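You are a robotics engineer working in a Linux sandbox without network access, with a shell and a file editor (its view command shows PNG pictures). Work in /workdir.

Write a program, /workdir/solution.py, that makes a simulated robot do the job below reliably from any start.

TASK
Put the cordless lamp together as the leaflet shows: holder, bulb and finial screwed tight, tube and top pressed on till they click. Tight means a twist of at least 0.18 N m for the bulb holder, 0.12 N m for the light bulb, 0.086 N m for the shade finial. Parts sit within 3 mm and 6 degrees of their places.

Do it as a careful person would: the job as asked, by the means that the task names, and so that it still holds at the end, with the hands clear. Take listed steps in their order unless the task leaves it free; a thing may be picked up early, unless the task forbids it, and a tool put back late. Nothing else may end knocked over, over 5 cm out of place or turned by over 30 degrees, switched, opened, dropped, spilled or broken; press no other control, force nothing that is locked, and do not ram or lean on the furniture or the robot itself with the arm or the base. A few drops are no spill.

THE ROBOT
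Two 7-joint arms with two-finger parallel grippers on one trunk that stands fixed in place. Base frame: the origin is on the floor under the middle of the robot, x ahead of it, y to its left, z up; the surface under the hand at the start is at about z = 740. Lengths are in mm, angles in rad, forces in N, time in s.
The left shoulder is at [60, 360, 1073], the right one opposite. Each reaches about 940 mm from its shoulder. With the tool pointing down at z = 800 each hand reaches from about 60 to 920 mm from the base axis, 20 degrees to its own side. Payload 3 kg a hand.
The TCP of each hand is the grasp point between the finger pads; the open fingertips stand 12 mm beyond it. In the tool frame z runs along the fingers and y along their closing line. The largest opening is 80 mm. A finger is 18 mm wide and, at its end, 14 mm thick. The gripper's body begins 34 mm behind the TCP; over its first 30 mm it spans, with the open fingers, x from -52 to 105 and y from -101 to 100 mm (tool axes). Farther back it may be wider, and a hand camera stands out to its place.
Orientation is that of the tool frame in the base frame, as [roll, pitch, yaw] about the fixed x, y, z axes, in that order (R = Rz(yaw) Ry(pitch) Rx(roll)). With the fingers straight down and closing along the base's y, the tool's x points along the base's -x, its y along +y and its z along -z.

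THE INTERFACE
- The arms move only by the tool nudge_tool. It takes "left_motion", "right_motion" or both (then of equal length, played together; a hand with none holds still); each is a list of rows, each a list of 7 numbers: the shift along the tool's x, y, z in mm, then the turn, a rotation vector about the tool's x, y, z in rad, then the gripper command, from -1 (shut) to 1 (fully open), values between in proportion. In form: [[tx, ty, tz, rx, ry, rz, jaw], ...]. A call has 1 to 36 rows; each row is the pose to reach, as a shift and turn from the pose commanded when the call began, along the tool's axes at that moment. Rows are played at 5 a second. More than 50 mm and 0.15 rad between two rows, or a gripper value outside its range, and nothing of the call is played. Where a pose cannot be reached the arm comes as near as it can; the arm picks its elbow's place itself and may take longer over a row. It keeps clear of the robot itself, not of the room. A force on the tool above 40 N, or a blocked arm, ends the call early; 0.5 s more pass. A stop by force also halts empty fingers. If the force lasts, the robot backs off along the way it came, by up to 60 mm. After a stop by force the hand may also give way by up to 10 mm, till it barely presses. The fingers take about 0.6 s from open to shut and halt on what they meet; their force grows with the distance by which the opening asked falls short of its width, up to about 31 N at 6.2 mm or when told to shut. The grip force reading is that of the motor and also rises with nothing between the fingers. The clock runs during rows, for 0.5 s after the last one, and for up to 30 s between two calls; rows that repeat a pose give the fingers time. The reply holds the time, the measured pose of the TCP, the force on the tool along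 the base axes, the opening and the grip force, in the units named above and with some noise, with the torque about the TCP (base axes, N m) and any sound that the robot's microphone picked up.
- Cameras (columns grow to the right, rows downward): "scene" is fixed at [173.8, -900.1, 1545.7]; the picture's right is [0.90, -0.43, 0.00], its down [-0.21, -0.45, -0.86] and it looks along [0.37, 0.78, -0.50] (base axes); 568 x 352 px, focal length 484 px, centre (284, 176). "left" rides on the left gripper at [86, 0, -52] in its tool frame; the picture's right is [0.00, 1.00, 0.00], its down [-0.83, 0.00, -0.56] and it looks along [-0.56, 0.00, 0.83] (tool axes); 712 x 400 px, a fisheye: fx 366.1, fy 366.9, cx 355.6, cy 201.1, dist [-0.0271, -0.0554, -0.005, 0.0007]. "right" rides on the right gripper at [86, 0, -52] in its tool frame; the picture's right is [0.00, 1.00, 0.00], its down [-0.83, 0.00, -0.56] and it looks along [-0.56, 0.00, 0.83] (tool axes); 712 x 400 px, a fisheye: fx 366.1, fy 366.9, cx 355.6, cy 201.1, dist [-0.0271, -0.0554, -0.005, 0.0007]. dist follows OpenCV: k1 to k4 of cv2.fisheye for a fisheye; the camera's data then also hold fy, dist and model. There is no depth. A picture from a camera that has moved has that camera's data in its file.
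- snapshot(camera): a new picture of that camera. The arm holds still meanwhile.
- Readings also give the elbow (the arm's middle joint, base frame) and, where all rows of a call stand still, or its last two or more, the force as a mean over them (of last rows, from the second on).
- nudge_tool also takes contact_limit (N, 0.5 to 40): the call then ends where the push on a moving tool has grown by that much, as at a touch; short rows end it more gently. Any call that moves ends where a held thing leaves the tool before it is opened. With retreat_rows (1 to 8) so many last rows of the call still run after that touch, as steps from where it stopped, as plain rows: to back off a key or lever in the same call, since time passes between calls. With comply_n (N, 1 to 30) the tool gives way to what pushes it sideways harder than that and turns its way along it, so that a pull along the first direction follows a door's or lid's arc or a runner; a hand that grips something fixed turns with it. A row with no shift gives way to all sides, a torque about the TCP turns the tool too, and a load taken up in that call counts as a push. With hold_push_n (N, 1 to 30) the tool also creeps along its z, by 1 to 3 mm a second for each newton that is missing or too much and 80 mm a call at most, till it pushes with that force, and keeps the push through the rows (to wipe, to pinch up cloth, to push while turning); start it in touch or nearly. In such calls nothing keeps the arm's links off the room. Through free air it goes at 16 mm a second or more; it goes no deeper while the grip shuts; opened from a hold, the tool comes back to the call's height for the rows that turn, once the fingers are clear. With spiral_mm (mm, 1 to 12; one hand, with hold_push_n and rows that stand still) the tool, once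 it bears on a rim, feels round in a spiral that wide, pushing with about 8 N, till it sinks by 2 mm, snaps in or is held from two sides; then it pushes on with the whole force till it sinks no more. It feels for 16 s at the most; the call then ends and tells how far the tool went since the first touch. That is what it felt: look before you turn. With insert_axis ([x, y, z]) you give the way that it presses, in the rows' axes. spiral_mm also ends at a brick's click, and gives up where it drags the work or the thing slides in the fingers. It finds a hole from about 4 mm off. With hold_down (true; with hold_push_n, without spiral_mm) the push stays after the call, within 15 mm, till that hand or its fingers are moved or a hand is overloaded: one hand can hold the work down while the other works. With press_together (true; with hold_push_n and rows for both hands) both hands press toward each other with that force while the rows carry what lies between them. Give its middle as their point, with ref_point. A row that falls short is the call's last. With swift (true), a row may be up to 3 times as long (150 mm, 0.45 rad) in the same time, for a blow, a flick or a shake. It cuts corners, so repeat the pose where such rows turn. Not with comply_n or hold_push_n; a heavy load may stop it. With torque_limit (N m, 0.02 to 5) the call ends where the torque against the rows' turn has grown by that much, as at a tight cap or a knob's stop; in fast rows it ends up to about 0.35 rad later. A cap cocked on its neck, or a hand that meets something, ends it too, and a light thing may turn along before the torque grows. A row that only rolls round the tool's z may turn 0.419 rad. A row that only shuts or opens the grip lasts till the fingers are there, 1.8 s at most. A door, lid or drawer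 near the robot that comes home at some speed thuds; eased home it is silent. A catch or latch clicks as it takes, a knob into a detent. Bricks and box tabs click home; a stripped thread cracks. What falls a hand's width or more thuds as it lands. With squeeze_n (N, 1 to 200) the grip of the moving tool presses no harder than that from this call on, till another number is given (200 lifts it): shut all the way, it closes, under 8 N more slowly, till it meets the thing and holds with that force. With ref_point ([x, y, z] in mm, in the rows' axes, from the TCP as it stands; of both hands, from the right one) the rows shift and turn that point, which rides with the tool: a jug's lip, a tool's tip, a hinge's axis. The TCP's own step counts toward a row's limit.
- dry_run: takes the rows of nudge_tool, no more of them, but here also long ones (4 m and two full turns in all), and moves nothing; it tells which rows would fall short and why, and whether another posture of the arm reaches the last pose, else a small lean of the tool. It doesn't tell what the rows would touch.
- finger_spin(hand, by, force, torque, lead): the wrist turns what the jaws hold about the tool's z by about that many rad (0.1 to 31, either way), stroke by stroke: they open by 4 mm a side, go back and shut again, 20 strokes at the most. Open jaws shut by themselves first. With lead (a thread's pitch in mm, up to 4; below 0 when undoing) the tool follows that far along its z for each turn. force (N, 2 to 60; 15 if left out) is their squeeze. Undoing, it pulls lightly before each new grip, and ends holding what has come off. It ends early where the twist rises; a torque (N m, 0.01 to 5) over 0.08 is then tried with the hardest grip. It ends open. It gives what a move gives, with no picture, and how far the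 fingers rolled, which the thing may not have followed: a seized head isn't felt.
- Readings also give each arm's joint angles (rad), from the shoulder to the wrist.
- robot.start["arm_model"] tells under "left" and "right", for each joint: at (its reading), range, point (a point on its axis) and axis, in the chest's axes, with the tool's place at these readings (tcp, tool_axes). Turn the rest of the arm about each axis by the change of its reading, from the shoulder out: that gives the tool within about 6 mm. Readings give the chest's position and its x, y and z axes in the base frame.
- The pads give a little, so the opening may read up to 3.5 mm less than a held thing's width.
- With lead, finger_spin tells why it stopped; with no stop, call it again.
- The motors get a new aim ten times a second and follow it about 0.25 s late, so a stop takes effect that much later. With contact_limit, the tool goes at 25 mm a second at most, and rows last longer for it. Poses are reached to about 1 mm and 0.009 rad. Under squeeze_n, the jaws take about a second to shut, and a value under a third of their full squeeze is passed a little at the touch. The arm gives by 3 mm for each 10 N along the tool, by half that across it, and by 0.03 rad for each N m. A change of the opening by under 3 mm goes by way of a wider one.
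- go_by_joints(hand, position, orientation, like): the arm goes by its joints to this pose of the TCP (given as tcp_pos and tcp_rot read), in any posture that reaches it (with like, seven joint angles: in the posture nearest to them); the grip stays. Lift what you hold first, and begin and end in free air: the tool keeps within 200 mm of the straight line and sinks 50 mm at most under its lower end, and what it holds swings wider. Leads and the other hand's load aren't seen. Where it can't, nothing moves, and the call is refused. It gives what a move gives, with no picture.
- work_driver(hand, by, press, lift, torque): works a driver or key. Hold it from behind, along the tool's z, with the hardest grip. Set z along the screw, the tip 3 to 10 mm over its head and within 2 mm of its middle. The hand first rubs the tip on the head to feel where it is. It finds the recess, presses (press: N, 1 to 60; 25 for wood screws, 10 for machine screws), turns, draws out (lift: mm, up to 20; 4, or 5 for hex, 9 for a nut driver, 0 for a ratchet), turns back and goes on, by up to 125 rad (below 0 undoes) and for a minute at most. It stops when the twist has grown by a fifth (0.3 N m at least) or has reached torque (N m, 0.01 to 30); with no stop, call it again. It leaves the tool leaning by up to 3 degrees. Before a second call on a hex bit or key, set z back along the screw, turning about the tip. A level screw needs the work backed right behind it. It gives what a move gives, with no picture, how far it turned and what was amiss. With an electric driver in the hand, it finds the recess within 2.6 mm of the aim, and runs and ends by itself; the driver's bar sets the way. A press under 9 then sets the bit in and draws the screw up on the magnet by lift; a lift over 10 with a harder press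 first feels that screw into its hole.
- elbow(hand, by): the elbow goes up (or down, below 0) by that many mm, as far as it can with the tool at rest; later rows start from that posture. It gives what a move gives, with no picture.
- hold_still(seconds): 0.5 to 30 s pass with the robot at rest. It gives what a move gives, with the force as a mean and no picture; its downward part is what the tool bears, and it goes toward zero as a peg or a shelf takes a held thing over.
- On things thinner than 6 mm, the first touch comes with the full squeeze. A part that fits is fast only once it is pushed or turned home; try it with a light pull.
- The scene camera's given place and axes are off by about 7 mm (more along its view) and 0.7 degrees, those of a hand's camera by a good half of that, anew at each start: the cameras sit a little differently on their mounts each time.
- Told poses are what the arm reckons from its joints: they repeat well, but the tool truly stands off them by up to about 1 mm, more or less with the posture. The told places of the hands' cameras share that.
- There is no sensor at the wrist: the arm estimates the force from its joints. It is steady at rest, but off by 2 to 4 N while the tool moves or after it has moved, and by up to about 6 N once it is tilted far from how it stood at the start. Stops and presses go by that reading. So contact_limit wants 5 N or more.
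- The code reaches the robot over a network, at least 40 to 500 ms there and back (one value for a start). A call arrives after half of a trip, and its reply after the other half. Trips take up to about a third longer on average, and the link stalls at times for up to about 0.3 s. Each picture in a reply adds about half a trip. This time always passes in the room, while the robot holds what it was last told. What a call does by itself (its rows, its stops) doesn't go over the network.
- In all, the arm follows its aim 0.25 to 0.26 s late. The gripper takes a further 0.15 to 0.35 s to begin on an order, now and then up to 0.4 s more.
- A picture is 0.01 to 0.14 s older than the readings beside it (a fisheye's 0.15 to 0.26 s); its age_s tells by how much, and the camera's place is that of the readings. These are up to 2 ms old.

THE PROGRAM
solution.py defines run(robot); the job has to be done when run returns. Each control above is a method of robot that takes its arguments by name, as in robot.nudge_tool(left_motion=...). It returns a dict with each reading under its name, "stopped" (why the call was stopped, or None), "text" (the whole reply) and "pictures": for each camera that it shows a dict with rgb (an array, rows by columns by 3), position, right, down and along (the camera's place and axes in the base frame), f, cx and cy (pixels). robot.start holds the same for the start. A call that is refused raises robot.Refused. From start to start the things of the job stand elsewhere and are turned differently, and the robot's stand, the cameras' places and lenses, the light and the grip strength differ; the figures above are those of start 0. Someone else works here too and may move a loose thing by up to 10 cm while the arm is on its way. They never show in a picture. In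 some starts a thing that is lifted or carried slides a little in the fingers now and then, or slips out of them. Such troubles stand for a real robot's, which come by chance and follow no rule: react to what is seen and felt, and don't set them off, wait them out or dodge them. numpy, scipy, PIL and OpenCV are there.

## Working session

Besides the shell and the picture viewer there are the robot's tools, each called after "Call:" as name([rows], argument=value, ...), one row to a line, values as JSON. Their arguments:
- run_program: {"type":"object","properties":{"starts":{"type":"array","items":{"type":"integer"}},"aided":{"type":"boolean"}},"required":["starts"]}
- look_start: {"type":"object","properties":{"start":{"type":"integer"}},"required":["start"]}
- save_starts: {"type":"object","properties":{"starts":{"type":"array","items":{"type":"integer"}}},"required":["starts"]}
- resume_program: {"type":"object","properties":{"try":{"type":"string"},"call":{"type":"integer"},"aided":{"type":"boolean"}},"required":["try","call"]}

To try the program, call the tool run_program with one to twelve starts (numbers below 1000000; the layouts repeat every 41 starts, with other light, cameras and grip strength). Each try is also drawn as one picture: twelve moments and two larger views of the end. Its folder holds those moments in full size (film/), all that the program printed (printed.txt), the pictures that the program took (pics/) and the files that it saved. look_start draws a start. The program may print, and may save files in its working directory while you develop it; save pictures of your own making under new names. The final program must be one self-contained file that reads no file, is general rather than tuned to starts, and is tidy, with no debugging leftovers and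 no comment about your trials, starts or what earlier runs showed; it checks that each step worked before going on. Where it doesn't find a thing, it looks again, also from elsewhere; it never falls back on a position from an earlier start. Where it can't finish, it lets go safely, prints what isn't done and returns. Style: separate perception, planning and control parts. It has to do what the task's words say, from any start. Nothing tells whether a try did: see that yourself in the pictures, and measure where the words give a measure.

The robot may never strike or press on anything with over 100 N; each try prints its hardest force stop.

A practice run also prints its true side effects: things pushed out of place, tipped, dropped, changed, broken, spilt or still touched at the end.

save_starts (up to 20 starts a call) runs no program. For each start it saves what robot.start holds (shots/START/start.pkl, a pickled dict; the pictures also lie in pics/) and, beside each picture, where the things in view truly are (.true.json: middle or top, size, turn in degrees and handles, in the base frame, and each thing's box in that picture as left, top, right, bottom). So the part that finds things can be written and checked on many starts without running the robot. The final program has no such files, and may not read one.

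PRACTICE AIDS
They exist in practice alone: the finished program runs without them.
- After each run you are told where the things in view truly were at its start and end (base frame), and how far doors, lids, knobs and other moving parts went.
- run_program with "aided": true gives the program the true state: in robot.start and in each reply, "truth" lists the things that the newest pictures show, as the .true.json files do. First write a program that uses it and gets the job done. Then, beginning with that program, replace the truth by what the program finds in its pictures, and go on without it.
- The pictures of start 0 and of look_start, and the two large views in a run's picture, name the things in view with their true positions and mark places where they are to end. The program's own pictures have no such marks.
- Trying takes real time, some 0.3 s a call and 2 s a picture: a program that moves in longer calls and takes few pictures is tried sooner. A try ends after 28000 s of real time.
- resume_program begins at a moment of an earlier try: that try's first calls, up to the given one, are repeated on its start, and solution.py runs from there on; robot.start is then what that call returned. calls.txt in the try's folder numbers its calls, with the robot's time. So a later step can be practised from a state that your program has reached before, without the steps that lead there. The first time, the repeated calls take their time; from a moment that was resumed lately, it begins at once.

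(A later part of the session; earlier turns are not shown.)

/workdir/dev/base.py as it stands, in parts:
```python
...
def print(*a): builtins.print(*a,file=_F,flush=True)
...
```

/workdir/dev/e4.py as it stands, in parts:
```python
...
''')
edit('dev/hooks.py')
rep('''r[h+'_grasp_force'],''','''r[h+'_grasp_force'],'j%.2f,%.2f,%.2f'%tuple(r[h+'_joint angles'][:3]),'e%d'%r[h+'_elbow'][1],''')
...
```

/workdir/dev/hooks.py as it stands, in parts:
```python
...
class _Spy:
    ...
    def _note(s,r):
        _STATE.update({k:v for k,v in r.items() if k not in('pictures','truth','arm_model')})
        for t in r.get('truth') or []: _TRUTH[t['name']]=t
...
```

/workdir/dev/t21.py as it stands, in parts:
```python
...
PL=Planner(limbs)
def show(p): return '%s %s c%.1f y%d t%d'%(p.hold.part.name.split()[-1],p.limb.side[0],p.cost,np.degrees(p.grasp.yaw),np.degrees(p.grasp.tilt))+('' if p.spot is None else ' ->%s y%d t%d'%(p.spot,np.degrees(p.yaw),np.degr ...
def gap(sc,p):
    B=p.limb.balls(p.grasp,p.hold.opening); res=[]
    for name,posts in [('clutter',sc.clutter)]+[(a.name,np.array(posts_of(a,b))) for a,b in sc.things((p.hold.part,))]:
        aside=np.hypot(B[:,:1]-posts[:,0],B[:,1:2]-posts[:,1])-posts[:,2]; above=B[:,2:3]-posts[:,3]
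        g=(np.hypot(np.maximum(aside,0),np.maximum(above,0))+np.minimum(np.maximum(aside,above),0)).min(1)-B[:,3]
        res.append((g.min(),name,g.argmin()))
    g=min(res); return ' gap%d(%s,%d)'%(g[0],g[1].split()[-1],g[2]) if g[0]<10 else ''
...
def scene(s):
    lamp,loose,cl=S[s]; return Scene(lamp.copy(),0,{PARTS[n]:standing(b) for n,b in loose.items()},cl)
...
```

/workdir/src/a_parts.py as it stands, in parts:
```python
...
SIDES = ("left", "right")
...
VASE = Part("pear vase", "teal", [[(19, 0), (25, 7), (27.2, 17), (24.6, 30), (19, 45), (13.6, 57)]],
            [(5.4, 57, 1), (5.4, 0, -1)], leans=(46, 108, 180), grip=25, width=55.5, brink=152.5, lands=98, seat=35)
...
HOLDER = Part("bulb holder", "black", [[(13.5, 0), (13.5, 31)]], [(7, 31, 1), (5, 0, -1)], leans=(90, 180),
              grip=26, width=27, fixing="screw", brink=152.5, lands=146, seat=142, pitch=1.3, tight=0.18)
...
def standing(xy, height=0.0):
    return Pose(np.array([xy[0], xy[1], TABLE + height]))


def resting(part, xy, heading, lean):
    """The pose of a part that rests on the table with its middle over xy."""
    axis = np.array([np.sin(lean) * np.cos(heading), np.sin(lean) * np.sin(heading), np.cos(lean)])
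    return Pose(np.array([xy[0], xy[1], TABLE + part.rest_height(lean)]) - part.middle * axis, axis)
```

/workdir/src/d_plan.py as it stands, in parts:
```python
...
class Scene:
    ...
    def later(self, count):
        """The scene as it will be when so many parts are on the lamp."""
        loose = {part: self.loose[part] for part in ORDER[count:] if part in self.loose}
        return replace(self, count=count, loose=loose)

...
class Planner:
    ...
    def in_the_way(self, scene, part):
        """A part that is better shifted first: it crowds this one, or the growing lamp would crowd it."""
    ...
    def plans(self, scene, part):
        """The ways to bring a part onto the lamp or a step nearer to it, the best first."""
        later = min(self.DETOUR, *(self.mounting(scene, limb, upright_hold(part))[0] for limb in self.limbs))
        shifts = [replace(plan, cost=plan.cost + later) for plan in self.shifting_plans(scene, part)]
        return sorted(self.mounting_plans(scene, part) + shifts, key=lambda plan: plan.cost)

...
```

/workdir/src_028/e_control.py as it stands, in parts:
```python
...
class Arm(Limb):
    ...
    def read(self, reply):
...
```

```bash
cd /workdir; cat src/e_control.py
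```

```text
# ======================================================================================
# Control
# ======================================================================================

SLIDE = 22.0        # how much lower a part may hang after it has slid in the fingers


class Setback(Exception):
    """A step has not worked, and can be tried again."""


class Slipped(Setback):
    """The part has left the fingers."""


class Stuck(Exception):
    """The job cannot be finished."""


class Arm(Limb):
    """Moves one hand, and takes pictures with its camera."""
    GIVE = 0.6          # mm by which the arm yields to each newton that it presses with

    def __init__(self, robot, side):
        start = robot.start
        shoulder = np.array(start["arm_model"][side]["point"][0])
        super().__init__(side, start["chest position"] + shoulder @ np.array(start["chest axes"]))
        self.robot, self.jaw, self.hold, self.clicks = robot, 1.0, None, 0
        self.read(start)
        self.aim = self.point, self.axes
        self.lens = Lens(start["pictures"][side], self.point, self.axes)

    def read(self, reply):
        self.point = np.array(reply[f"{self.side}_tcp_pos"], float)
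        self.axes = Rotation.from_euler("xyz", reply[f"{self.side}_tcp_rot"]).as_matrix()
        self.force = np.array(reply[f"{self.side}_force"], float)
        self.width = reply[f"{self.side}_gripper_width"]
        self.joints = reply[f"{self.side}_joint angles"]
        self.stopped = reply["stopped"]
        self.clicks += any(sound in str(reply.get("heard")) for sound in ("snap", "click"))

    def check_hold(self):
        if self.hold and self.width < self.hold.part.width / 2:
            part, self.hold = self.hold.part, None
            raise Slipped(f"the {part.name} has slipped out")

    @property
    def stance(self):
        """Where the hand was last told to be."""
        point, axes = self.aim
        wound = self.bearing(point) + self.winding * self.joints[6]
        yaw = wound + wrapped(np.arctan2(-axes[0, 1], axes[1, 1]) - wound)
        return Stance(point, yaw, float(np.arctan2(axes[2, 0], -axes[2, 2])))

    def rows_to(self, stances):
        point, axes = self.aim
        rows = [np.r_[(stance.point - point) @ axes, Rotation.from_matrix(axes.T @ stance.axes).as_rotvec(), self.jaw]
                for stance in stances]
        return np.array(rows).tolist()

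    def steps(self, stances, stride, turn):
        """The way through the stances, kept within reach and cut into steps of about that size."""
        *rough, end = divided([self.stance, *stances], stride, turn)
        return divided([self.stance, *map(self.drawn_in, rough), end], 1.08 * stride, 1.08 * turn)

    def can_follow(self, stances):
        """Asks the robot, without moving, whether the arm gets through these stances."""
        try:
            reply = self.robot.dry_run(**{f"{self.side}_motion": self.rows_to(self.steps(stances, 1000.0, 0.6))})
        except self.robot.Refused:
            return False
        return "every row is in reach" in reply["text"]

    def play(self, steps, **options):
        """Moves through the stances in one call; gives how far from the last the hand ends."""
        try:
            self.read(self.robot.nudge_tool(**{f"{self.side}_motion": self.rows_to(steps)}, **options))
        except self.robot.Refused as refusal:
            raise Setback(refusal) from refusal
        goal = steps[-1]
        astray = np.linalg.norm(self.point - goal.point)
        share = 1.0 if self.stopped or astray > 4 or "hold_push_n" in options else 0.4
        self.aim = (goal.point + share * (self.point - goal.point),
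                    goal.axes @ turned(share * Rotation.from_matrix(goal.axes.T @ self.axes).as_rotvec()))
        self.check_hold()
        return astray

    def go(self, *stances, stride=45.0):
        """Through free air."""
        while stances:
            steps = self.steps(stances, stride, 0.135)
            steps, stances = steps[:21], steps[21:]
            astray = self.play(steps if stances else steps + steps[-1:])
            if self.stopped or astray > 12:
                raise Setback(f"the {self.side} arm did not get through")

    def settle(self, stance):
        """Takes a stance that is near, as exactly as the arm can."""
        for _ in range(3):
            self.go(stance)
            if np.linalg.norm((self.point - stance.point)[:2]) < 0.45:
                return

    def feel_to(self, stance, stride, limit=6.0):
        """Down or up to a stance, or until the hand meets resistance; tells whether it got there."""
        way = np.sign(stance.point[2] - self.point[2])
        for _ in range(5):
            before = self.point[2]
            self.play(self.steps([stance], stride, 0.1)[:36], contact_limit=limit)
            if way * (stance.point[2] - self.point[2]) < 1.2:
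                return True
            if way * (self.point[2] - before) < 1 or (self.stopped and -way * self.force[2] > 0.7 * limit):
                break
        return False

    def is_caught(self):
        """Tries with a light pull whether what is between the fingers holds on to something."""
        here = self.stance
        if not self.feel_to(here.raised(6), 0.5, limit=5.0):
            return True
        self.feel_to(here, 1.0)
        return False

    def swing_to(self, stance):
        """To a stance by the joints, so that the elbow ends on top; stays where it is if there is no such way."""
        with contextlib.suppress(self.robot.Refused):
            self.read(self.robot.go_by_joints(hand=self.side, position=stance.point.tolist(), like=self.posture(stance),
                                              orientation=Rotation.from_matrix(stance.axes).as_euler("xyz").tolist()))
            self.aim = self.point, self.axes
            self.check_hold()

    def push(self, newtons, **options):
        """Presses straight down with that force, and eases off again."""
        self.play([self.stance] * 6, hold_push_n=newtons, **options)
        if self.force[2] > 6:
            self.play([self.stance.raised(self.GIVE * self.force[2])])

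    def fingers(self, opening):
        """Opens the fingers that wide, or shuts them for 0."""
        self.jaw, self.hold = opening / 40 - 1.0, None
        self.play([self.stance])

    def spin(self, by, torque, lead):
        """Turns what lies between the fingers; gives how far, and whether the twist was reached."""
        self.hold = None
        reply = self.robot.finger_spin(hand=self.side, by=by, force=20, torque=torque, lead=lead)
        self.read(reply)
        self.aim, self.jaw = (self.point, self.axes), self.width / 40 - 1.0
        return abs(float(reply["fingers rolled"])), "rose to the torque" in (self.stopped or "")

    def look(self):
        return Picture(self.robot.snapshot(camera=self.side)["pictures"][self.side], self.lens, self.width)

    @property
    def underside(self):
        """The height over the table of the held part's underside."""
        return (self.point + self.axes @ self.hold.base)[2] - TABLE


# x, y, yaw and tilt of the hands, the angles in degrees; the second round is for what the first has missed
SURVEYS = (
    {"left": [(400, 300, 0, 5), (640, 130, 65, 0), (640, 330, -65, 0), (640, 280, 5, -10), (520, 150, 0, 0)],
     "right": [(400, -300, 0, 5), (640, -330, 65, 0), (640, -30, -65, 0), (640, -230, 0, -12), (520, -30, 0, 0)]},
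    {"left": [(380, 120, 0, 12), (520, 330, -40, 0), (740, 200, 75, 0), (740, 300, -80, 0), (540, 60, 50, 0)],
     "right": [(380, -120, 0, 12), (520, -380, 35, 0), (740, -300, 80, 0), (720, -120, -75, 0), (520, -100, -50, 0)]},
)


class Job:
    """Puts the lamp together, part by part, and checks each."""

    def __init__(self, robot):
        self.arms = [Arm(robot, side) for side in SIDES]
        self.planner = Planner(self.arms)
        self.scene = Scene()
        self.lamp_views = {}        # for each arm, the number of parts on the lamp and its last pictures of it
        self.landmarks = {}         # for each thing that has not been touched since, its name in the calibration
        self.fast = set()           # the parts that were felt to be tight or heard to click
        self.done = []              # the parts that were also seen in their places

    def assemble(self):
        self.with_retries(self.take_stock)
        self.with_retries(self.bring_foot_in_reach)
        for part in ORDER:
            self.with_retries(self.install, part)
            self.done.append(part)

    def with_retries(self, step, *arguments):
        """Repeats a step until it tells that it is done."""
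        trouble = None
        for _ in range(14):
            try:
                if step(*arguments):
                    return
            except Setback as setback:
                trouble = setback
        raise Stuck(trouble or "no way to go on was found")

    # ---- moving about ----

    def make_way_for(self, arm):
        for other in self.arms:
            if other is not arm:
                self.park(other)

    def travel(self, arm, goal):
        self.make_way_for(arm)
        self.cross(arm, goal)

    def park(self, arm):
        if np.linalg.norm(arm.point - arm.home.point) > 10:
            self.cross(arm, arm.home)

    def cross(self, arm, goal):
        """Over everything to a stance, with the elbow kept from wandering sideways."""
        up, over, goal = self.planner.way(self.scene, arm, arm.stance, goal, arm.hold)
        far = np.linalg.norm(over.point - up.point) > 120
        if (far and arm.folded(over)) or abs(arm.joints[2]) > 0.3:
            up, over = (arm.drawn_in(stance.raised(30)) for stance in (up, over))
            arm.go(up)
            arm.swing_to(over if arm.folded(over) else up)
            arm.go(over, goal)
        else:
            arm.go(up, over, goal)

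    def withdraw(self, arm):
        """Straight up, clear of everything, with the fingers wide open."""
        here = arm.stance
        arm.go(here.raised(15), self.planner.way(self.scene, arm, here, here.raised(15))[1], stride=25.0)
        arm.fingers(80)

    # ---- looking ----

    def survey(self, stations):
        pictures = []
        for arm in self.arms:
            for x, y, yaw, tilt in stations[arm.side]:
                self.travel(arm, Stance(np.array([x, y, arm.home.point[2]]), *np.radians([yaw, tilt])))
                pictures.append(arm.look())
        return pictures

    def look_round(self, arm, xy, count):
        pictures = []
        for stance in self.planner.views_round(self.scene, arm, xy, count):
            self.travel(arm, stance)
            pictures.append(arm.look())
        return pictures

    def learn_from(self, part, pose, pictures):
        """Keeps the bearings of a part, which is one landmark for as long as it is not touched."""
        note_sightings(part, pose, pictures, self.landmarks.setdefault(part, object()), 6)

    def recalibrate(self):
        calibrate([arm.lens for arm in self.arms])

    def take_stock(self):
        """Finds the foot, the parts and the clutter, and calibrates the cameras on them."""
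        pictures, found = [], {}
        for stations in SURVEYS:
            pictures += self.survey(stations)
            calibrate_on_table(pictures, [arm.lens for arm in self.arms])
            found = {find.part: find.pose for find in find_standing((FOOT, *ORDER), pictures)}
            if len(found) > len(ORDER):
                break
        if FOOT not in found:
            raise Stuck("the lamp foot was not found")
        for part, pose in found.items():
            self.learn_from(part, pose, pictures)
        self.recalibrate()
        self.scene.clutter = clutter_posts(pictures, found.items())
        self.scene.lamp, self.scene.loose = found.pop(FOOT).base[:2], found
        self.scene.unseen = set(ORDER) - set(found)
        return True

    def nearest_arm(self, xy):
        return min(self.arms, key=lambda arm: np.linalg.norm(arm.shoulder[:2] - xy))

    def chance(self, part, xy):
        return self.scene.chance(part, xy) if self.nearest_arm(xy).reaches(xy) else 0.0

    def find_round(self, part, place):
        """Looks closely at a place from three sides; gives the part if it stands or lies near it."""
        return find_anyhow(part, self.look_round(self.nearest_arm(place), place, 3),
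                           lambda xy: self.chance(part, xy) if np.linalg.norm(xy - place) < 190 else 0.0)

    def places_to_search(self, part):
        """One place after the other at which a survey shows something like the part."""
        tried = []

        def chance(xy):
            return 0.0 if any(np.linalg.norm(xy - place) < 60 for place in tried) else self.chance(part, xy)

        for stations in SURVEYS:
            pictures = self.survey(stations)
            for _ in range(3):
                guess = find_anyhow(part, pictures, chance)
                if not guess:
                    break
                tried.append(guess.xy)
                yield guess.xy

    def search(self, part, *near):
        """Looks for a part that is not where it was: round the given places first, then everywhere."""
        self.scene.loose.pop(part, None)
        self.landmarks.pop(part, None)
        for place in itertools.chain(near, self.places_to_search(part)):
            find = self.find_round(part, place)
            if find and (find.pose.lean > 0 or find.score < SURE) and np.linalg.norm(find.xy - place) > 50:
                find = self.find_round(part, find.xy)
            if find and find.score > SURE:
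                self.scene.place(part, find.pose)
                return

    def inspect_lamp(self, arm):
        """Looks at the lamp from several sides and measures its place; gives the pictures."""
        scene = self.scene
        for attempt in range(4):
            pictures = self.look_round(arm, scene.lamp, 2 if arm in self.lamp_views else 3)
            place = find_lamp(scene.count, pictures, scene.lamp)
            if place is not None:
                break
            self.forget_lamp()
            place = find_lamp(scene.count, self.survey(SURVEYS[attempt % 2]) if attempt else pictures)
            scene.lamp = scene.lamp if place is None else place
        else:
            raise Stuck("the lamp is not seen")
        if np.linalg.norm(place - scene.lamp) > 2.5:
            self.forget_lamp()
        if scene.count == 0:
            self.learn_from(FOOT, standing(place), pictures)
            self.recalibrate()
        scene.lamp, self.lamp_views[arm] = place, (scene.count, pictures)
        return pictures

    def forget_lamp(self):
        self.landmarks.pop(FOOT, None)
        self.lamp_views.clear()

    def lamp_for(self, arm):
        """The lamp's place by this arm's pictures, with all that has been learnt of its camera since."""
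        place = find_lamp(*self.lamp_views[arm], self.scene.lamp)
        return self.scene.lamp if place is None else place

    # ---- taking a part and setting it down ----

    def feasible(self, plans):
        """The first of the plans that its arm can follow."""
        for plan in plans[:30]:
            arm, hold = plan.limb, plan.hold
            if plan.spot is None:
                goal = hold.stance(self.scene.lamp, hold.part.lands, plan.yaw)
            else:
                goal = hold.on_table(plan.spot, plan.yaw, plan.tilt)
            self.make_way_for(arm)
            if arm.can_follow(self.planner.way(self.scene, arm, arm.stance, plan.grasp)
                              + self.planner.way(self.scene, arm, plan.grasp, goal, hold)):
                return plan
        return None

    def sighted(self, arm, part, pose, span):
        """The pose of a part in a new picture; searches for the part if it is no longer there."""
        picture = arm.look()
        find = fitted([picture], part, shifted(pose), [span, span], Trace.support)
        if find.score < 0.23:
            self.withdraw(arm)
            self.search(part, pose.at(part.middle)[:2])
            raise Setback(f"the {part.name} was not where it had been")
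        if pose.lean == 0:
            self.learn_from(part, find.pose, [picture])
            self.recalibrate()
            find = fitted([picture], part, shifted(find.pose), [3, 3])
        return find.pose

    def take(self, plan):
        """Grips a part; gives the depth in the hand at which it is then seen."""
        arm, part, scene = plan.limb, plan.hold.part, self.scene
        pose = scene.pose_of(part)
        hover = pose.at(part.middle)[2] + part.extent(part.middle, pose.lean) + 30
        self.travel(arm, arm.drawn_in(plan.grasp.at_height(hover + 70)))
        if part is not FOOT:
            pose = self.sighted(arm, part, pose, 12)
            arm.go(arm.drawn_in(grasp_of(part, pose, plan.grasp.yaw, plan.grasp.tilt)[0].at_height(hover)))
            pose = scene.loose[part] = self.sighted(arm, part, pose, 5)
        stance, hold = grasp_of(part, pose, plan.grasp.yaw, plan.grasp.tilt)
        self.landmarks.pop(part, None)
        arm.jaw = hold.opening / 40 - 1.0
        arm.settle(stance.at_height(hover - 10))
        if arm.feel_to(stance, 6.0, limit=8.0):
            arm.fingers(0)
            if -5 < arm.width - part.width < (hold.opening - part.width - 3 if pose.lies else 5):
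                hold.base = (pose.base - arm.point) @ arm.axes * [1, 0, 1]
                arm.hold = hold
                depth = depth_in_hand(arm.look(), part, hold.base, hold.axis)
                self.recalibrate()
                return depth
            arm.fingers(hold.opening)
        self.withdraw(arm)
        if part is not FOOT:
            self.search(part, pose.at(part.middle)[:2])
        raise Setback(f"the {part.name} could not be gripped")

    def set_down(self, arm, spot, yaw, tilt):
        """Lowers the held part onto the table and lets go."""
        hold, down = arm.hold, arm.hold.on_table(spot, yaw, tilt)
        self.travel(arm, down.raised(20 + SLIDE))
        if arm.feel_to(down.raised(10), 5.0, limit=8.0):
            arm.feel_to(down.raised(-2.5), 1.0, limit=5.0)
        if arm.point[2] > down.point[2] + SLIDE:
            raise Setback(f"the {hold.part.name} did not get down to the table")
        arm.fingers(hold.opening)
        if hold.part is FOOT:
            self.scene.lamp = spot
            self.forget_lamp()
        else:
            self.scene.place(hold.part, standing(spot))
        self.withdraw(arm)
        if abs(tilt - hold.slant) > 0.1 or abs(tilt) > 0.8:
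            self.search(hold.part, spot)
            self.scene.note_which_end(hold.part, down.axes @ hold.axis)

    def put_aside(self, arm):
        """Sets the held part down again, to take it anew."""
        hold, tried = arm.hold, []
        for _ in range(4):
            spot = self.planner.free_spot(self.scene, hold.part, arm, tried)
            tried.append(spot)
            for _, yaw, tilt in self.planner.setting_down(self.scene, arm, hold, spot)[:4]:
                if arm.can_follow(self.planner.way(self.scene, arm, arm.stance, hold.on_table(spot, yaw, tilt), hold)):
                    try:
                        return self.set_down(arm, spot, yaw, tilt)
                    except Setback:
                        if not arm.hold:
                            raise
                        break
        raise Stuck(f"the {hold.part.name} cannot be set down")

    def carry_out(self, plan):
        """Takes a part, and sets it down or mounts it."""
        arm, part = plan.limb, plan.hold.part
        if plan.spot is None and self.lamp_views.get(arm, [None])[0] != self.scene.count:
            self.inspect_lamp(arm)
        self.scene.misses.append(plan.grasp)
        depth = self.take(plan)
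        self.scene.misses.pop()
        with self.following_if_it_falls(arm, part):
            try:
                if plan.spot is None:
                    self.mount(arm, plan.yaw, depth)
                else:
                    self.set_down(arm, plan.spot, plan.yaw, plan.tilt)
            except Setback:
                if arm.hold:
                    self.put_aside(arm)
                raise

    @contextlib.contextmanager
    def following_if_it_falls(self, arm, part):
        """Searches for the part if it slips out meanwhile."""
        try:
            yield
        except Slipped:
            place, scene = arm.point[:2], self.scene
            self.withdraw(arm)
            over_lamp = part is ORDER[scene.count] and np.linalg.norm(place - scene.lamp) < 120
            if over_lamp and self.height_of(arm, part) is not None:
                del scene.loose[part]
            elif part is not FOOT:
                self.search(part, place)
            raise

    def bring_foot_in_reach(self):
        """Shifts the foot a little if no arm could reach the top of the lamp; tells whether that is settled."""
        place = self.planner.foot_place(self.scene)
        if place is None:
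            return True
        blocking = [part for part, pose in self.scene.loose.items()
                    if np.linalg.norm(pose.base[:2] - place) < FOOT.radius + part.radius + 12]
        if blocking:
            plan = self.feasible(self.planner.shifting_plans(self.scene, blocking[0]))
        else:
            self.inspect_lamp(self.nearest_arm(self.scene.lamp))
            plan = self.feasible(self.planner.shifting_plans(self.scene, FOOT, place))
        if plan:
            self.carry_out(plan)
        return not (plan and blocking)

    # ---- mounting ----

    def install(self, part):
        """One step toward having a part on the lamp; tells whether it sits there and is fast."""
        scene = self.scene
        if part in scene.loose:
            other = self.planner.in_the_way(scene, part)
            plan = other and self.feasible(self.planner.shifting_plans(scene, other))
            plan = plan or self.feasible(self.planner.plans(scene, part))
            if not plan:
                self.search(part, scene.loose[part].at(part.middle)[:2])
                raise Setback(f"no arm can take the {part.name}")
            self.carry_out(plan)
            if plan.spot is not None:
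                return False
            arm = plan.limb
        else:
            arm = min(self.arms, key=lambda arm: self.planner.mounting(scene, arm, upright_hold(part))[0])
        height = self.height_of(arm, part)
        if height is None:
            self.search(part)
            if part not in scene.loose:
                raise Stuck(f"the {part.name} is nowhere to be seen")
            return False
        if height < part.seat + 3 and (part in self.fast or part.fixing == "loose"):
            return True
        self.seat_again(arm, part, height)
        raise Setback(f"the {part.name} does not sit fast in its place")

    def height_of(self, arm, part):
        """Looks at the lamp; gives the height of a part on it, or None if it is not there."""
        self.scene.count = ORDER.index(part) + 1
        pictures = self.inspect_lamp(arm)
        height = height_on_lamp(part, self.scene.lamp, pictures)
        if height is None:
            self.scene.count -= 1
            self.fast.discard(part)
        return height

    def mount(self, arm, yaw, depth):
        """Brings the held part over the lamp and puts it on."""
        hold, part, xy = arm.hold, arm.hold.part, self.lamp_for(arm)
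        self.travel(arm, arm.drawn_in(hold.stance(xy, lamp_with(self.scene.count).height + SLIDE, yaw)))
        picture = arm.look()
        if part.radius < FOOT.radius and not lamp_is_at(self.scene.count, picture, xy):
            self.forget_lamp()
            raise Setback("the lamp is not where it was")
        if part.fixing != "loose":
            slid = max(0.0, depth_in_hand(picture, part, hold.base, hold.axis) - depth)
            hold.base[2] += slid
            if slid > 2:
                raise Setback(f"the {part.name} has slid in the fingers")
        arm.clicks = 0
        self.insert(arm, xy, yaw)
        del self.scene.loose[part]
        self.scene.count += 1
        self.fasten(arm, part)

    def insert(self, arm, xy, yaw):
        """Lowers the held part until it is in its hole or over its pin."""
        hold, part = arm.hold, arm.hold.part
        entered = part.brink - min(8.0, 0.6 * (part.brink - part.lands))
        home = hold.stance(xy, part.lands - (0 if part.lands > part.seat and part.fixing == "loose" else 3), yaw)
        poised = hold.stance(xy, part.brink + 7, yaw)
        if arm.feel_to(poised, 5.0, limit=8.0):
            arm.settle(poised)
            arm.feel_to(home, 1.5)
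        if entered < arm.underside < part.brink + 10:
            arm.push(8, spiral_mm=4, insert_axis=list(map(float, -UP @ arm.axes)))
            if part.lands + 3 < arm.underside < entered:
                arm.feel_to(replace(home, point=np.r_[arm.point[:2], home.point[2]]), 1.5)
        if arm.underside > entered and (part.fixing == "loose" or not arm.is_caught()):
            self.forget_lamp()
            raise Setback(f"the {part.name} did not go on")

    def fasten(self, arm, part):
        """Screws or presses home the part between the fingers, and lets go."""
        arm.hold = None
        if (part.fixing == "screw" and self.screw(arm, part)) or (part.fixing == "click" and self.press(arm)):
            self.fast.add(part)
        arm.fingers(min(80.0, part.width + 24))
        self.withdraw(arm)

    def screw(self, arm, part):
        """Turns a part until it is tight; tells whether it became so."""
        left = 2 * np.pi * ((part.lands - part.seat) / part.pitch + 3)
        while left > 1:
            rolled, tight = arm.spin(min(left, 4 * np.pi), 1.25 * part.tight, part.pitch)
            if tight:
                arm.spin(1.0, 1.6 * part.tight, part.pitch)
                return True
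            left -= max(rolled, 2.0)
        return False

    def press(self, arm):
        """Presses harder and harder until a click is heard; tells whether the part is fast."""
        for newtons in (14, 22, 30):
            if not arm.clicks:
                arm.push(newtons)
        return arm.clicks > 0 or arm.is_caught()

    def seat_again(self, arm, part, height):
        """Grips a part that is on the lamp but not home, and fastens it anew."""
        hold = upright_hold(part)
        stance = hold.stance(self.scene.lamp, max(height, part.lands if part.fixing == "loose" else 0.0),
                             self.planner.mounting(self.scene, arm, hold)[1])
        above = arm.drawn_in(stance.at_height(self.scene.skyline() + 20))
        self.travel(arm, above)
        arm.jaw, arm.clicks = hold.opening / 40 - 1.0, 0
        arm.settle(above)
        if not arm.feel_to(stance, 4.0):
            return self.withdraw(arm)
        arm.fingers(0)
        if part in self.fast and part.fixing == "screw":
            arm.spin(-2 * np.pi, 2 * part.tight, -part.pitch)
        elif part.fixing == "loose":
            arm.feel_to(stance.raised(part.lands - max(height, part.lands)), 1.5)
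        self.fast.discard(part)
        return self.fasten(arm, part)

    def let_go(self):
        """Sets down whatever is still held, and takes both hands away."""
        for arm in self.arms:
            with contextlib.suppress(Setback, Stuck):
                if arm.hold:
                    self.put_aside(arm)
                arm.fingers(80)
                self.park(arm)


def run(robot):
    job = Job(robot)
    try:
        job.assemble()
        print("The lamp is together.")
    except (Stuck, robot.Refused) as trouble:
        print(f"Not done: {', '.join(part.name for part in ORDER if part not in job.done)} ({trouble}).")
    job.let_go()
```

```bash
cd /workdir; cat dev/t21.py; cat dev/sim.py; cat dev/build.py; ls runs | tail -20; cat runs/028_start26/printed.txt; sed -n 70,110p runs/028_start26/calls.txt
```

```text
from core import *
import time
limbs=[Limb('left',np.array([60,360,1073.])),Limb('right',np.array([60,-360,1073.]))]
PL=Planner(limbs)
def show(p): return '%s %s c%.1f y%d t%d'%(p.hold.part.name.split()[-1],p.limb.side[0],p.cost,np.degrees(p.grasp.yaw),np.degrees(p.grasp.tilt))+('' if p.spot is None else ' ->%s y%d t%d'%(p.spot,np.degrees(p.yaw),np.degrees(p.tilt)))
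def gap(sc,p):
    B=p.limb.balls(p.grasp,p.hold.opening); res=[]
    for name,posts in [('clutter',sc.clutter)]+[(a.name,np.array(posts_of(a,b))) for a,b in sc.things((p.hold.part,))]:
        aside=np.hypot(B[:,:1]-posts[:,0],B[:,1:2]-posts[:,1])-posts[:,2]; above=B[:,2:3]-posts[:,3]
        g=(np.hypot(np.maximum(aside,0),np.maximum(above,0))+np.minimum(np.maximum(aside,above),0)).min(1)-B[:,3]
        res.append((g.min(),name,g.argmin()))
    g=min(res); return ' gap%d(%s,%d)'%(g[0],g[1].split()[-1],g[2]) if g[0]<10 else ''
S=pickle.load(open('scenes031.pkl','rb'))
def scene(s):
    lamp,loose,cl=S[s]; return Scene(lamp.copy(),0,{PARTS[n]:standing(b) for n,b in loose.items()},cl)
if __name__=='__main__':
    sc=scene(7).later(5)
    for p in PL.plans(sc,HOLDER)[:8]: print(show(p))
    for g in PL.grasps(sc,HOLDER): print(round(g[0],1),g[1].side,np.degrees([g[2].yaw,g[2].tilt]),PL.mounting(sc,g[1],g[3]))
from t21 import *
import sys
LAY=pickle.load(open('layouts.pkl','rb'))
REL={p:np.array([np.array(T[p.name]['centre'][:2])-T['lamp foot']['centre'][:2] for T in LAY.values()]) for p in ORDER}
def base_scene(s):
    sc=scene(s); sc.clutter=sc.clutter[sc.clutter[:,0]>410]; return sc
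def free(sc,p,xy,g=23):
    if xy[0]<385 or min(np.linalg.norm(xy-l.shoulder[:2]) for l in limbs)>880: return False
    po=np.vstack([sc.clutter,*(posts_of(*t) for t in sc.things((p,)))])
    return (np.linalg.norm(po[:,:2]-xy,axis=1)-po[:,2]-p.radius).min()>g
def random_scene(seed):
    rs=np.random.RandomState(seed); sc=base_scene(rs.randint(31)); sc.loose={}
    for p in (SHADE,)+tuple(q for q in ORDER if q is not SHADE):
        while True:
            xy=sc.lamp+REL[p][rs.randint(20)]+rs.randn(2)*18
            if free(sc,p,xy): sc.loose[p]=standing(xy); break
    return sc
def real_scene(k):
    T=LAY[k]; f=np.array(T['lamp foot']['centre'][:2])
    s=k if k<12 else min(range(12),key=lambda s:abs(S[s][0][0]-f[0])*3+abs(S[s][0][1]-f[1]))
    sc=base_scene(s); d=f-sc.lamp; sc.clutter=sc.clutter+[*d,0,0]; sc.lamp=f
    sc.loose={p:standing(T[p.name]['centre']) for p in ORDER}
    return sc
def play(sc,rs=None):
    t0=time.time(); out=[]; worst=0; n=0
    fp=PL.foot_place(sc)
    if fp is not None: sc.lamp=fp
    moved=None if rs is None else ORDER[rs.randint(11)]
    for part in ORDER:
        if part is moved:
            for _ in range(200):
                a=rs.rand()*6.28; xy=sc.loose[part].base[:2]+rs.uniform(50,100)*np.array([np.cos(a),np.sin(a)])
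                if free(sc,part,xy,15): sc.loose[part]=standing(xy); break
        for k in range(7):
            o=PL.in_the_way(sc,part)
            pl=(o and PL.shifting_plans(sc,o)) or PL.plans(sc,part)
            if not pl: out.append('NOPLAN %s %s'%(part.name,sc.loose[part].base[:2]-sc.lamp)); worst=99; break
            p=pl[0]; worst=max(worst,p.cost)
            if p.cost>6 or p.spot is not None: out.append(('[%s] '%part.name.split()[-1] if o else '')+show(p)+gap(sc,p))
            if p.spot is None: break
            n+=1; sc.loose[p.hold.part]=standing(p.spot)
        else: out.append('LOOP'); worst=99
        del sc.loose[part]; sc.count+=1
    return worst,n,time.time()-t0,out
if __name__=='__main__':
    a,b=map(int,sys.argv[1:3])
    for k in range(a,b):
        sc=scene(k) if k<31 else random_scene(k)
        lamp=sc.lamp.round()
        w,n,t,out=play(sc,None if k<31 else np.random.RandomState(k))
        print(k,lamp,'worst %.0f shifts %d %.0fs'%(w,n,t),' | '.join(out) if (k<31 or w>12) else '',flush=True)
import sys,glob
src=''.join(open(f).read() for f in sorted(glob.glob('/workdir/src/[a-z]_*.py')))
for extra in sys.argv[1:]: src+=open('/workdir/dev/%s.py'%extra).read()
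compile(src,'solution.py','exec'); open('/workdir/solution.py','w').write(src); print(len(src.split('\n')),'lines')
027_start85
027_start86
027_start87
027_start88
027_start89
027_start90
027_start91
027_start92
028_start20
028_start21
028_start22
028_start23
028_start24
028_start25
028_start26
028_start27
028_start28
028_start29
028_start30
030_start26
Not done: pear vase, spacer ring, round bead, gallery dish, bulb holder, light bulb, opal tube, studded top, lamp shade, shade finial (the pear vase could not be gripped).
70 112.1 s snapshot
71 114.8 s nudge_tool
72 114.9 s snapshot
73 116.3 s nudge_tool
74 116.4 s snapshot
75 117.5 s nudge_tool
76 120.4 s nudge_tool
77 122.2 s nudge_tool
78 122.2 s snapshot
79 124.6 s nudge_tool
80 125.8 s nudge_tool
81 127.2 s nudge_tool
82 129.8 s nudge_tool
83 129.9 s snapshot
84 134.0 s nudge_tool
85 134.1 s snapshot
86 138.1 s nudge_tool
87 138.2 s snapshot
88 140.9 s nudge_tool
89 141.0 s snapshot
90 143.6 s nudge_tool
91 143.7 s snapshot
92 148.9 s nudge_tool
93 149.0 s snapshot
94 151.7 s nudge_tool
95 151.8 s snapshot
96 154.4 s nudge_tool
97 154.5 s snapshot
98 158.5 s dry_run
99 161.3 s nudge_tool
100 161.4 s snapshot
101 162.7 s nudge_tool
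102 162.8 s snapshot
103 164.4 s nudge_tool
104 165.4 s nudge_tool
105 166.4 s nudge_tool
106 167.9 s nudge_tool
107 169.3 s nudge_tool
108 169.4 s snapshot
109 172.8 s nudge_tool
110 174.7 s nudge_tool
```

```bash
cd /workdir/dev; cat > t49.py <<'E'
from t21 import *
sc=scene(26)
print(sc.lamp,{p.name:q.base.round() for p,q in sc.loose.items()})
for hxy in ((763,327),(678,360)):
  for head in (58,238):
    sc=scene(26).later(1)
    sc.loose[HOLDER]=standing(hxy)
    sc.loose[VASE]=resting(VASE,np.array([815.,318]),np.radians(head),np.radians(108))
    print(hxy,head,'way',(lambda o:o and o.name)(PL.in_the_way(sc,VASE)))
    for p in PL.plans(sc,VASE)[:3]: print('  ',show(p),gap(sc,p),p.hold.kept_tilt)
E
python3 t49.py; cat hooks.py; ls ../runs/030_start26; cat ../runs/030_start26/printed.txt | head -40
```

```text
[678.86  99.19] {'shade finial': array([ 447., -181.,  740.]), 'gallery dish': array([733., 538., 740.]), 'spacer ring': array([406., 304., 740.]), 'studded top': array([679., -14., 740.]), 'round bead': array([622., 236., 740.]), 'seat disc': array([ 526., -117.,  740.]), 'bulb holder': array([764., 327., 740.]), 'light bulb': array([531.,  73., 740.]), 'lamp shade': array([ 717., -237.,  740.]), 'pear vase': array([792., 248., 740.]), 'opal tube': array([793.,  63., 740.])}
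(763, 327) 58 way None
   vase l c55.6 y-16 t-8 ->[540. 360.] y-59 t-8  -0.13962634015954636
   vase l c55.6 y-16 t-8 ->[540. 360.] y59 t-8  -0.13962634015954636
   vase l c55.7 y-16 t-8 ->[540. 360.] y-90 t-8  -0.13962634015954636
(763, 327) 238 way None
   vase l c55.5 y-17 t-4 ->[540. 360.] y0 t-4  gap9(clutter,10) -0.06981317007977318
   vase l c55.5 y-17 t-4 ->[540. 360.] y-29 t-4  gap9(clutter,10) -0.06981317007977318
   vase l c55.5 y-17 t-4 ->[540. 360.] y29 t-4  gap9(clutter,10) -0.06981317007977318
(678, 360) 58 way None
   vase l c55.6 y-16 t-8 ->[540. 360.] y-59 t-8  -0.13962634015954636
   vase l c55.6 y-16 t-8 ->[540. 360.] y59 t-8  -0.13962634015954636
   vase l c55.7 y-16 t-8 ->[540. 360.] y-90 t-8  -0.13962634015954636
(678, 360) 238 way None
   vase l c55.5 y-17 t-4 ->[540. 360.] y0 t-4  gap9(clutter,10) -0.06981317007977318
   vase l c55.5 y-17 t-4 ->[540. 360.] y-29 t-4  gap9(clutter,10) -0.06981317007977318
   vase l c55.5 y-17 t-4 ->[540. 360.] y29 t-4  gap9(clutter,10) -0.06981317007977318


# ---------------- development instrumentation (not part of the solution) ----------------
import pickle as _pickle, time as _time, traceback as _tb, builtins as _b
np.set_printoptions(precision=1,suppress=True,linewidth=200)
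_F=open('out.txt','w'); _LOG=[]; _STATE={}; _TRUTH={}; _DEPTH=[0]; _N=[0]
def _p(*a): _b.print('%6.1f #%d'%(_STATE.get('clock',0),_N[0]),' '*_DEPTH[0]*2,*a,file=_F,flush=True)
def _s(x):
    if isinstance(x,Part): return x.name
    if isinstance(x,Limb): return x.side
    if isinstance(x,Stance): return '<%s y%.0f t%.0f>'%(x.point,np.degrees(x.yaw),np.degrees(x.tilt))
    if isinstance(x,Pose): return '<%s lean %.0f head %.0f>'%(x.base,np.degrees(x.lean),np.degrees(x.heading))
    if isinstance(x,Find): return '%s %s %.2f'%(x.part.name,_s(x.pose),x.score)
    if isinstance(x,Plan): return 'plan(%s %s c%.1f %s -> %s y%.0f t%.0f)'%(x.hold.part.name,x.limb.side,x.cost,_s(x.grasp),x.spot,np.degrees(x.yaw),np.degrees(x.tilt))
    if isinstance(x,(list,tuple)): return '[%d]'%len(x) if len(x)>3 or any(isinstance(i,(Picture,Plan)) for i in x) else '('+','.join(map(_s,x))+')'
    if isinstance(x,float): return '%.2f'%x
    if isinstance(x,(Picture,Job,Scene,dict)) or callable(x): return ''
    return str(x)
def _t(part):
    t=_TRUTH.get(part.name); return t and 'TRUTH %s z%s tilt%s'%(t['centre'][:2],t['foot_top_z'],t['tilt'])
def _wrap(owner,name,enter=True):
    f=owner[name] if isinstance(owner,dict) else getattr(owner,name)
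    def g(*a,**k):
        args=' '.join(filter(None,map(_s,a)))
        if enter: _p('>',name,args); _DEPTH[0]+=1
        try: r=f(*a,**k)
        except Exception as e:
            _p('!',name,type(e).__name__,e); raise
        finally: _DEPTH[0]-=enter
        parts=[x for x in a if isinstance(x,Part)] or ([FOOT] if 'lamp' in name else [])
        if r is not None or not enter: _p('=',name,'' if enter else args,'->',_s(r),(_t(parts[0]) or '') if parts else '')
        return r
    if isinstance(owner,dict): owner[name]=g
    else: setattr(owner,name,g)
for _n in ('install','carry_out','search','inspect_lamp','sighted','take','set_down','put_aside','mount','fasten','height_of','seat_again','insert','let_go','survey','bring_foot_in_reach'): _wrap(Job,_n)
for _n in ('find_anyhow','find_lamp','height_on_lamp','depth_in_hand'): _wrap(globals(),_n,False)
_JOB=[]; _init=Job.__init__
def _i(self,robot): _JOB.append(self); _init(self,robot)
Job.__init__=_i
class _Spy:
    def __init__(s,robot):
        s._r=robot; s.start=robot.start; s.Refused=robot.Refused; s._note(robot.start)
        for c,p in robot.start['pictures'].items(): _LOG.append(dict(p,tag='start',side=c,state=dict(_STATE),truth=robot.start.get('truth'),call=0))
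    def _note(s,r):
        _STATE.update({k:v for k,v in r.items() if k not in('pictures','truth','arm_model')})
        for t in r.get('truth') or []: _TRUTH[t['name']]=t
    def __getattr__(s,name):
        def call(**k):
            _N[0]+=1
            try: r=getattr(s._r,name)(**k)
            except s.Refused as e: _p('REFUSED',name,e); raise
            s._note(r)
            extra=[l[:150] for l in r['text'].split('\n') if not l.startswith(('clock','left_','right_','chest','stops so far','left joints','right joints','stopped in row','taken'))]
            if name=='snapshot':
                fr=[f.name for f in _tb.extract_stack() if f.name in('survey','sighted','take','mount','search','inspect_lamp')]
                _LOG.append(dict(r['pictures'][k['camera']],tag=' '.join(fr),side=k['camera'],state=dict(_STATE),truth=r.get('truth'),call=_N[0],mount=_JOB[0].arms[SIDES.index(k['camera'])].lens.mount.copy(),count=_JOB[0].scene.count))
            elif name=='dry_run': _p('.dry',r['text'][:400].replace('\n',' | '))
            else:
                h=k.get('hand') or ('left' if 'left_motion' in k else 'right'); o={a:b for a,b in k.items() if 'motion' not in a and a not in('hand','insert_axis','position','orientation','like')}
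                _p('.',h[0],name if name!='nudge_tool' else len(k[h+'_motion']),o or '',np.array(r[h+'_tcp_pos']),'F',r[h+'_force'],'w',r[h+'_gripper_width'],r[h+'_grasp_force'],'j%.2f,%.2f,%.2f'%tuple(r[h+'_joint angles'][:3]),'e%d'%r[h+'_elbow'][1],'STOP:'+r['stopped'][:70] if r['stopped'] else '',extra or '')
            return r
        return call
_run=run
def run(robot):
    try: _run(_Spy(robot))
    except Exception: _p(_tb.format_exc()); raise
    finally: _pickle.dump(_LOG,open('log.pkl','wb'))
calls.txt
film
film.png
printed.txt
solution.py
clock: 191.0
left_tcp_pos: [816.7, 318.8, 831.0]
left_tcp_rot: [-3.141, 0.347, 1.016]
left_force: [-0.4, 0.2, -0.5]
left_torque: [0.16, 0.06, 0.02]
left_gripper_width: 79.6
left_grasp_force: 0.0
left_joint angles: [-0.169, 1.192, 0.332, 0.815, -0.016, 1.347, -2.135]
left_elbow: [382.0, 388.0, 1117.9]
right_tcp_pos: [359.6, -479.6, 1059.7]
right_tcp_rot: [3.135, -0.005, -3.14]
right_force: [1.0, 2.0, -1.6]
right_torque: [-0.16, 0.21, 0.05]
right_gripper_width: 80.0
right_grasp_force: 0.1
right_joint angles: [-0.379, -0.712, -0.002, 2.749, 0.002, 1.114, -0.384]
right_elbow: [-74.0, -307.0, 1365.9]
left joints allow a turn about the tool's z of: [1.571, -4.363]
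chest position: [-0.0, -0.1, 1072.9]
chest axes: [[1.0, 0.0, 0.0001], [0.0, 1.0, 0.0], [-0.0001, 0.0, 1.0]]
stops so far: 1, the hardest at 40 N
stopped in row 3 (left hand): the force on the tool passed its limit at 40 N (the readings are from after the stop); the commanded pose is now the measured one
```

```bash
cd /workdir; python3 dev/build.py hooks
```

```text
1921 lines
```

Call:
resume_program(try="028_start26", call=82, aided=true)

```text
start 26: the program crashed; ended at 130 s after 0 calls; force stops 0; side effects: none; picture: runs/032_start26/film.png
truly, at the start (base frame, mm): seat disc middle [526.0, -115.0, 747.0], turned 129.0 degrees; pear vase middle [791.0, 247.0, 769.0], turned 101.0 degrees; spacer ring middle [406.0, 305.0, 745.0], turned 87.0 degrees; round bead middle [622.0, 237.0, 757.0], turned -135.0 degrees; gallery dish middle [732.0, 537.0, 747.0], turned -98.0 degrees; lamp shade middle [718.0, -236.0, 794.0], turned 87.0 degrees; bulb holder middle [763.0, 327.0, 756.0], turned 175.0 degrees; light bulb middle [532.0, 74.0, 770.0], turned 83.0 degrees; opal tube middle [792.0, 64.0, 785.0], turned -136.0 degrees; studded top middle [679.0, -12.0, 762.0], turned -12.0 degrees; shade finial middle [447.0, -180.0, 754.0], turned 27.0 degrees; lamp foot middle [678.0, 100.0, 816.0], turned -90.0 degrees; espresso cup middle [660.0, -400.0, 768.0], turned -90.0 degrees
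truly, at the end (base frame, mm): seat disc middle [678.0, 100.0, 768.0], turned 93.0 degrees; pear vase middle [817.0, 321.0, 763.0], turned -168.0 degrees; spacer ring middle [406.0, 305.0, 745.0], turned 87.0 degrees; round bead middle [622.0, 237.0, 757.0], turned -135.0 degrees; gallery dish middle [732.0, 537.0, 747.0], turned -98.0 degrees; lamp shade middle [718.0, -236.0, 794.0], turned 87.0 degrees; bulb holder middle [763.0, 327.0, 756.0], turned 175.0 degrees; light bulb middle [532.0, 74.0, 770.0], turned 83.0 degrees; opal tube middle [792.0, 64.0, 785.0], turned -136.0 degrees; studded top middle [679.0, -12.0, 762.0], turned -12.0 degrees; shade finial middle [447.0, -180.0, 754.0], turned 27.0 degrees; lamp foot middle [678.0, 100.0, 816.0], turned -90.0 degrees; leaflet middle [937.0, 100.0, 873.0], turned -90.0 degrees; espresso spoon middle [557.0, -487.0, 755.0], turned -90.0 degrees; espresso spoon middle [593.0, -487.0, 755.0], turned -90.0 degrees; espresso cup middle [660.0, -506.0, 768.0], turned -90.0 degrees
Traceback (most recent call last):
  File "solution.py", line 1918, in run
    try: _run(_Spy(robot))
         ~~~~^^^^^^^^^^^^^
  File "solution.py", line 1847, in run
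    job = Job(robot)
  File "solution.py", line 1891, in _i
    def _i(self,robot): _JOB.append(self); _init(self,robot)
                                           ~~~~~^^^^^^^^^^^^
  File "solution.py", line 1402, in __init__
    self.arms = [Arm(robot, side) for side in SIDES]
                 ~~~^^^^^^^^^^^^^
  File "solution.py", line 1260, in __init__
    self.lens = Lens(start["pictures"][side], self.point, self.axes)
                     ~~~~~~~~~~~~~~~~~^^^^^^
KeyError: 'left'
```

```bash
cd /workdir; python3 - <<'E'
s=open('dev/hooks.py').read()
s=s.replace("s._r=robot; s.start=robot.start; s.Refused=robot.Refused; s._note(robot.start)\n",
"s._r=robot; s.start=robot.start; s.Refused=robot.Refused; s._note(robot.start)\n        for c in SIDES:\n            if c not in robot.start['pictures']: robot.start['pictures'][c]=robot.snapshot(camera=c)['pictures'][c]\n")
open('dev/hooks.py','w').write(s)
E
python3 dev/build.py hooks
```

```text
1923 lines
```

Call:
resume_program(try="028_start26", call=82, aided=true)

```text
start 26: the program ran to its end; ended at 728 s after 420 calls; force stops 0; side effects: none; picture: runs/033_start26/film.png
truly, at the start (base frame, mm): seat disc middle [526.0, -115.0, 747.0], turned 129.0 degrees; pear vase middle [791.0, 247.0, 769.0], turned 101.0 degrees; spacer ring middle [406.0, 305.0, 745.0], turned 87.0 degrees; round bead middle [622.0, 237.0, 757.0], turned -135.0 degrees; gallery dish middle [732.0, 537.0, 747.0], turned -98.0 degrees; lamp shade middle [718.0, -236.0, 794.0], turned 87.0 degrees; bulb holder middle [763.0, 327.0, 756.0], turned 175.0 degrees; light bulb middle [532.0, 74.0, 770.0], turned 83.0 degrees; opal tube middle [792.0, 64.0, 785.0], turned -136.0 degrees; studded top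 middle [679.0, -12.0, 762.0], turned -12.0 degrees; shade finial middle [447.0, -180.0, 754.0], turned 27.0 degrees; lamp foot middle [678.0, 100.0, 816.0], turned -90.0 degrees; espresso cup middle [660.0, -400.0, 768.0], turned -90.0 degrees
truly, at the end (base frame, mm): seat disc middle [678.0, 100.0, 768.0], turned 93.0 degrees; pear vase middle [817.0, 321.0, 763.0], turned -168.0 degrees; spacer ring middle [406.0, 305.0, 745.0], turned 87.0 degrees; round bead middle [622.0, 237.0, 757.0], turned -135.0 degrees; gallery dish middle [729.0, 545.0, 747.0], turned -96.0 degrees; lamp shade middle [718.0, -236.0, 794.0], turned 87.0 degrees; bulb holder middle [763.0, 327.0, 756.0], turned 175.0 degrees; light bulb middle [532.0, 74.0, 770.0], turned 83.0 degrees; opal tube middle [792.0, 64.0, 785.0], turned -136.0 degrees; studded top middle [679.0, -12.0, 762.0], turned -12.0 degrees; shade finial middle [447.0, -180.0, 754.0], turned 27.0 degrees; espresso spoon middle [557.0, -487.0, 755.0], turned -90.0 degrees; espresso spoon middle [593.0, -487.0, 755.0], turned -90.0 degrees; espresso cup middle [660.0, -506.0, 768.0], turned -90.0 degrees; espresso cup middle [660.0, -400.0, 768.0], turned -90.0 degrees
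Not done: seat disc, pear vase, spacer ring, round bead, gallery dish, bulb holder, light bulb, opal tube, studded top, lamp shade, shade finial (the seat disc could not be gripped).
```

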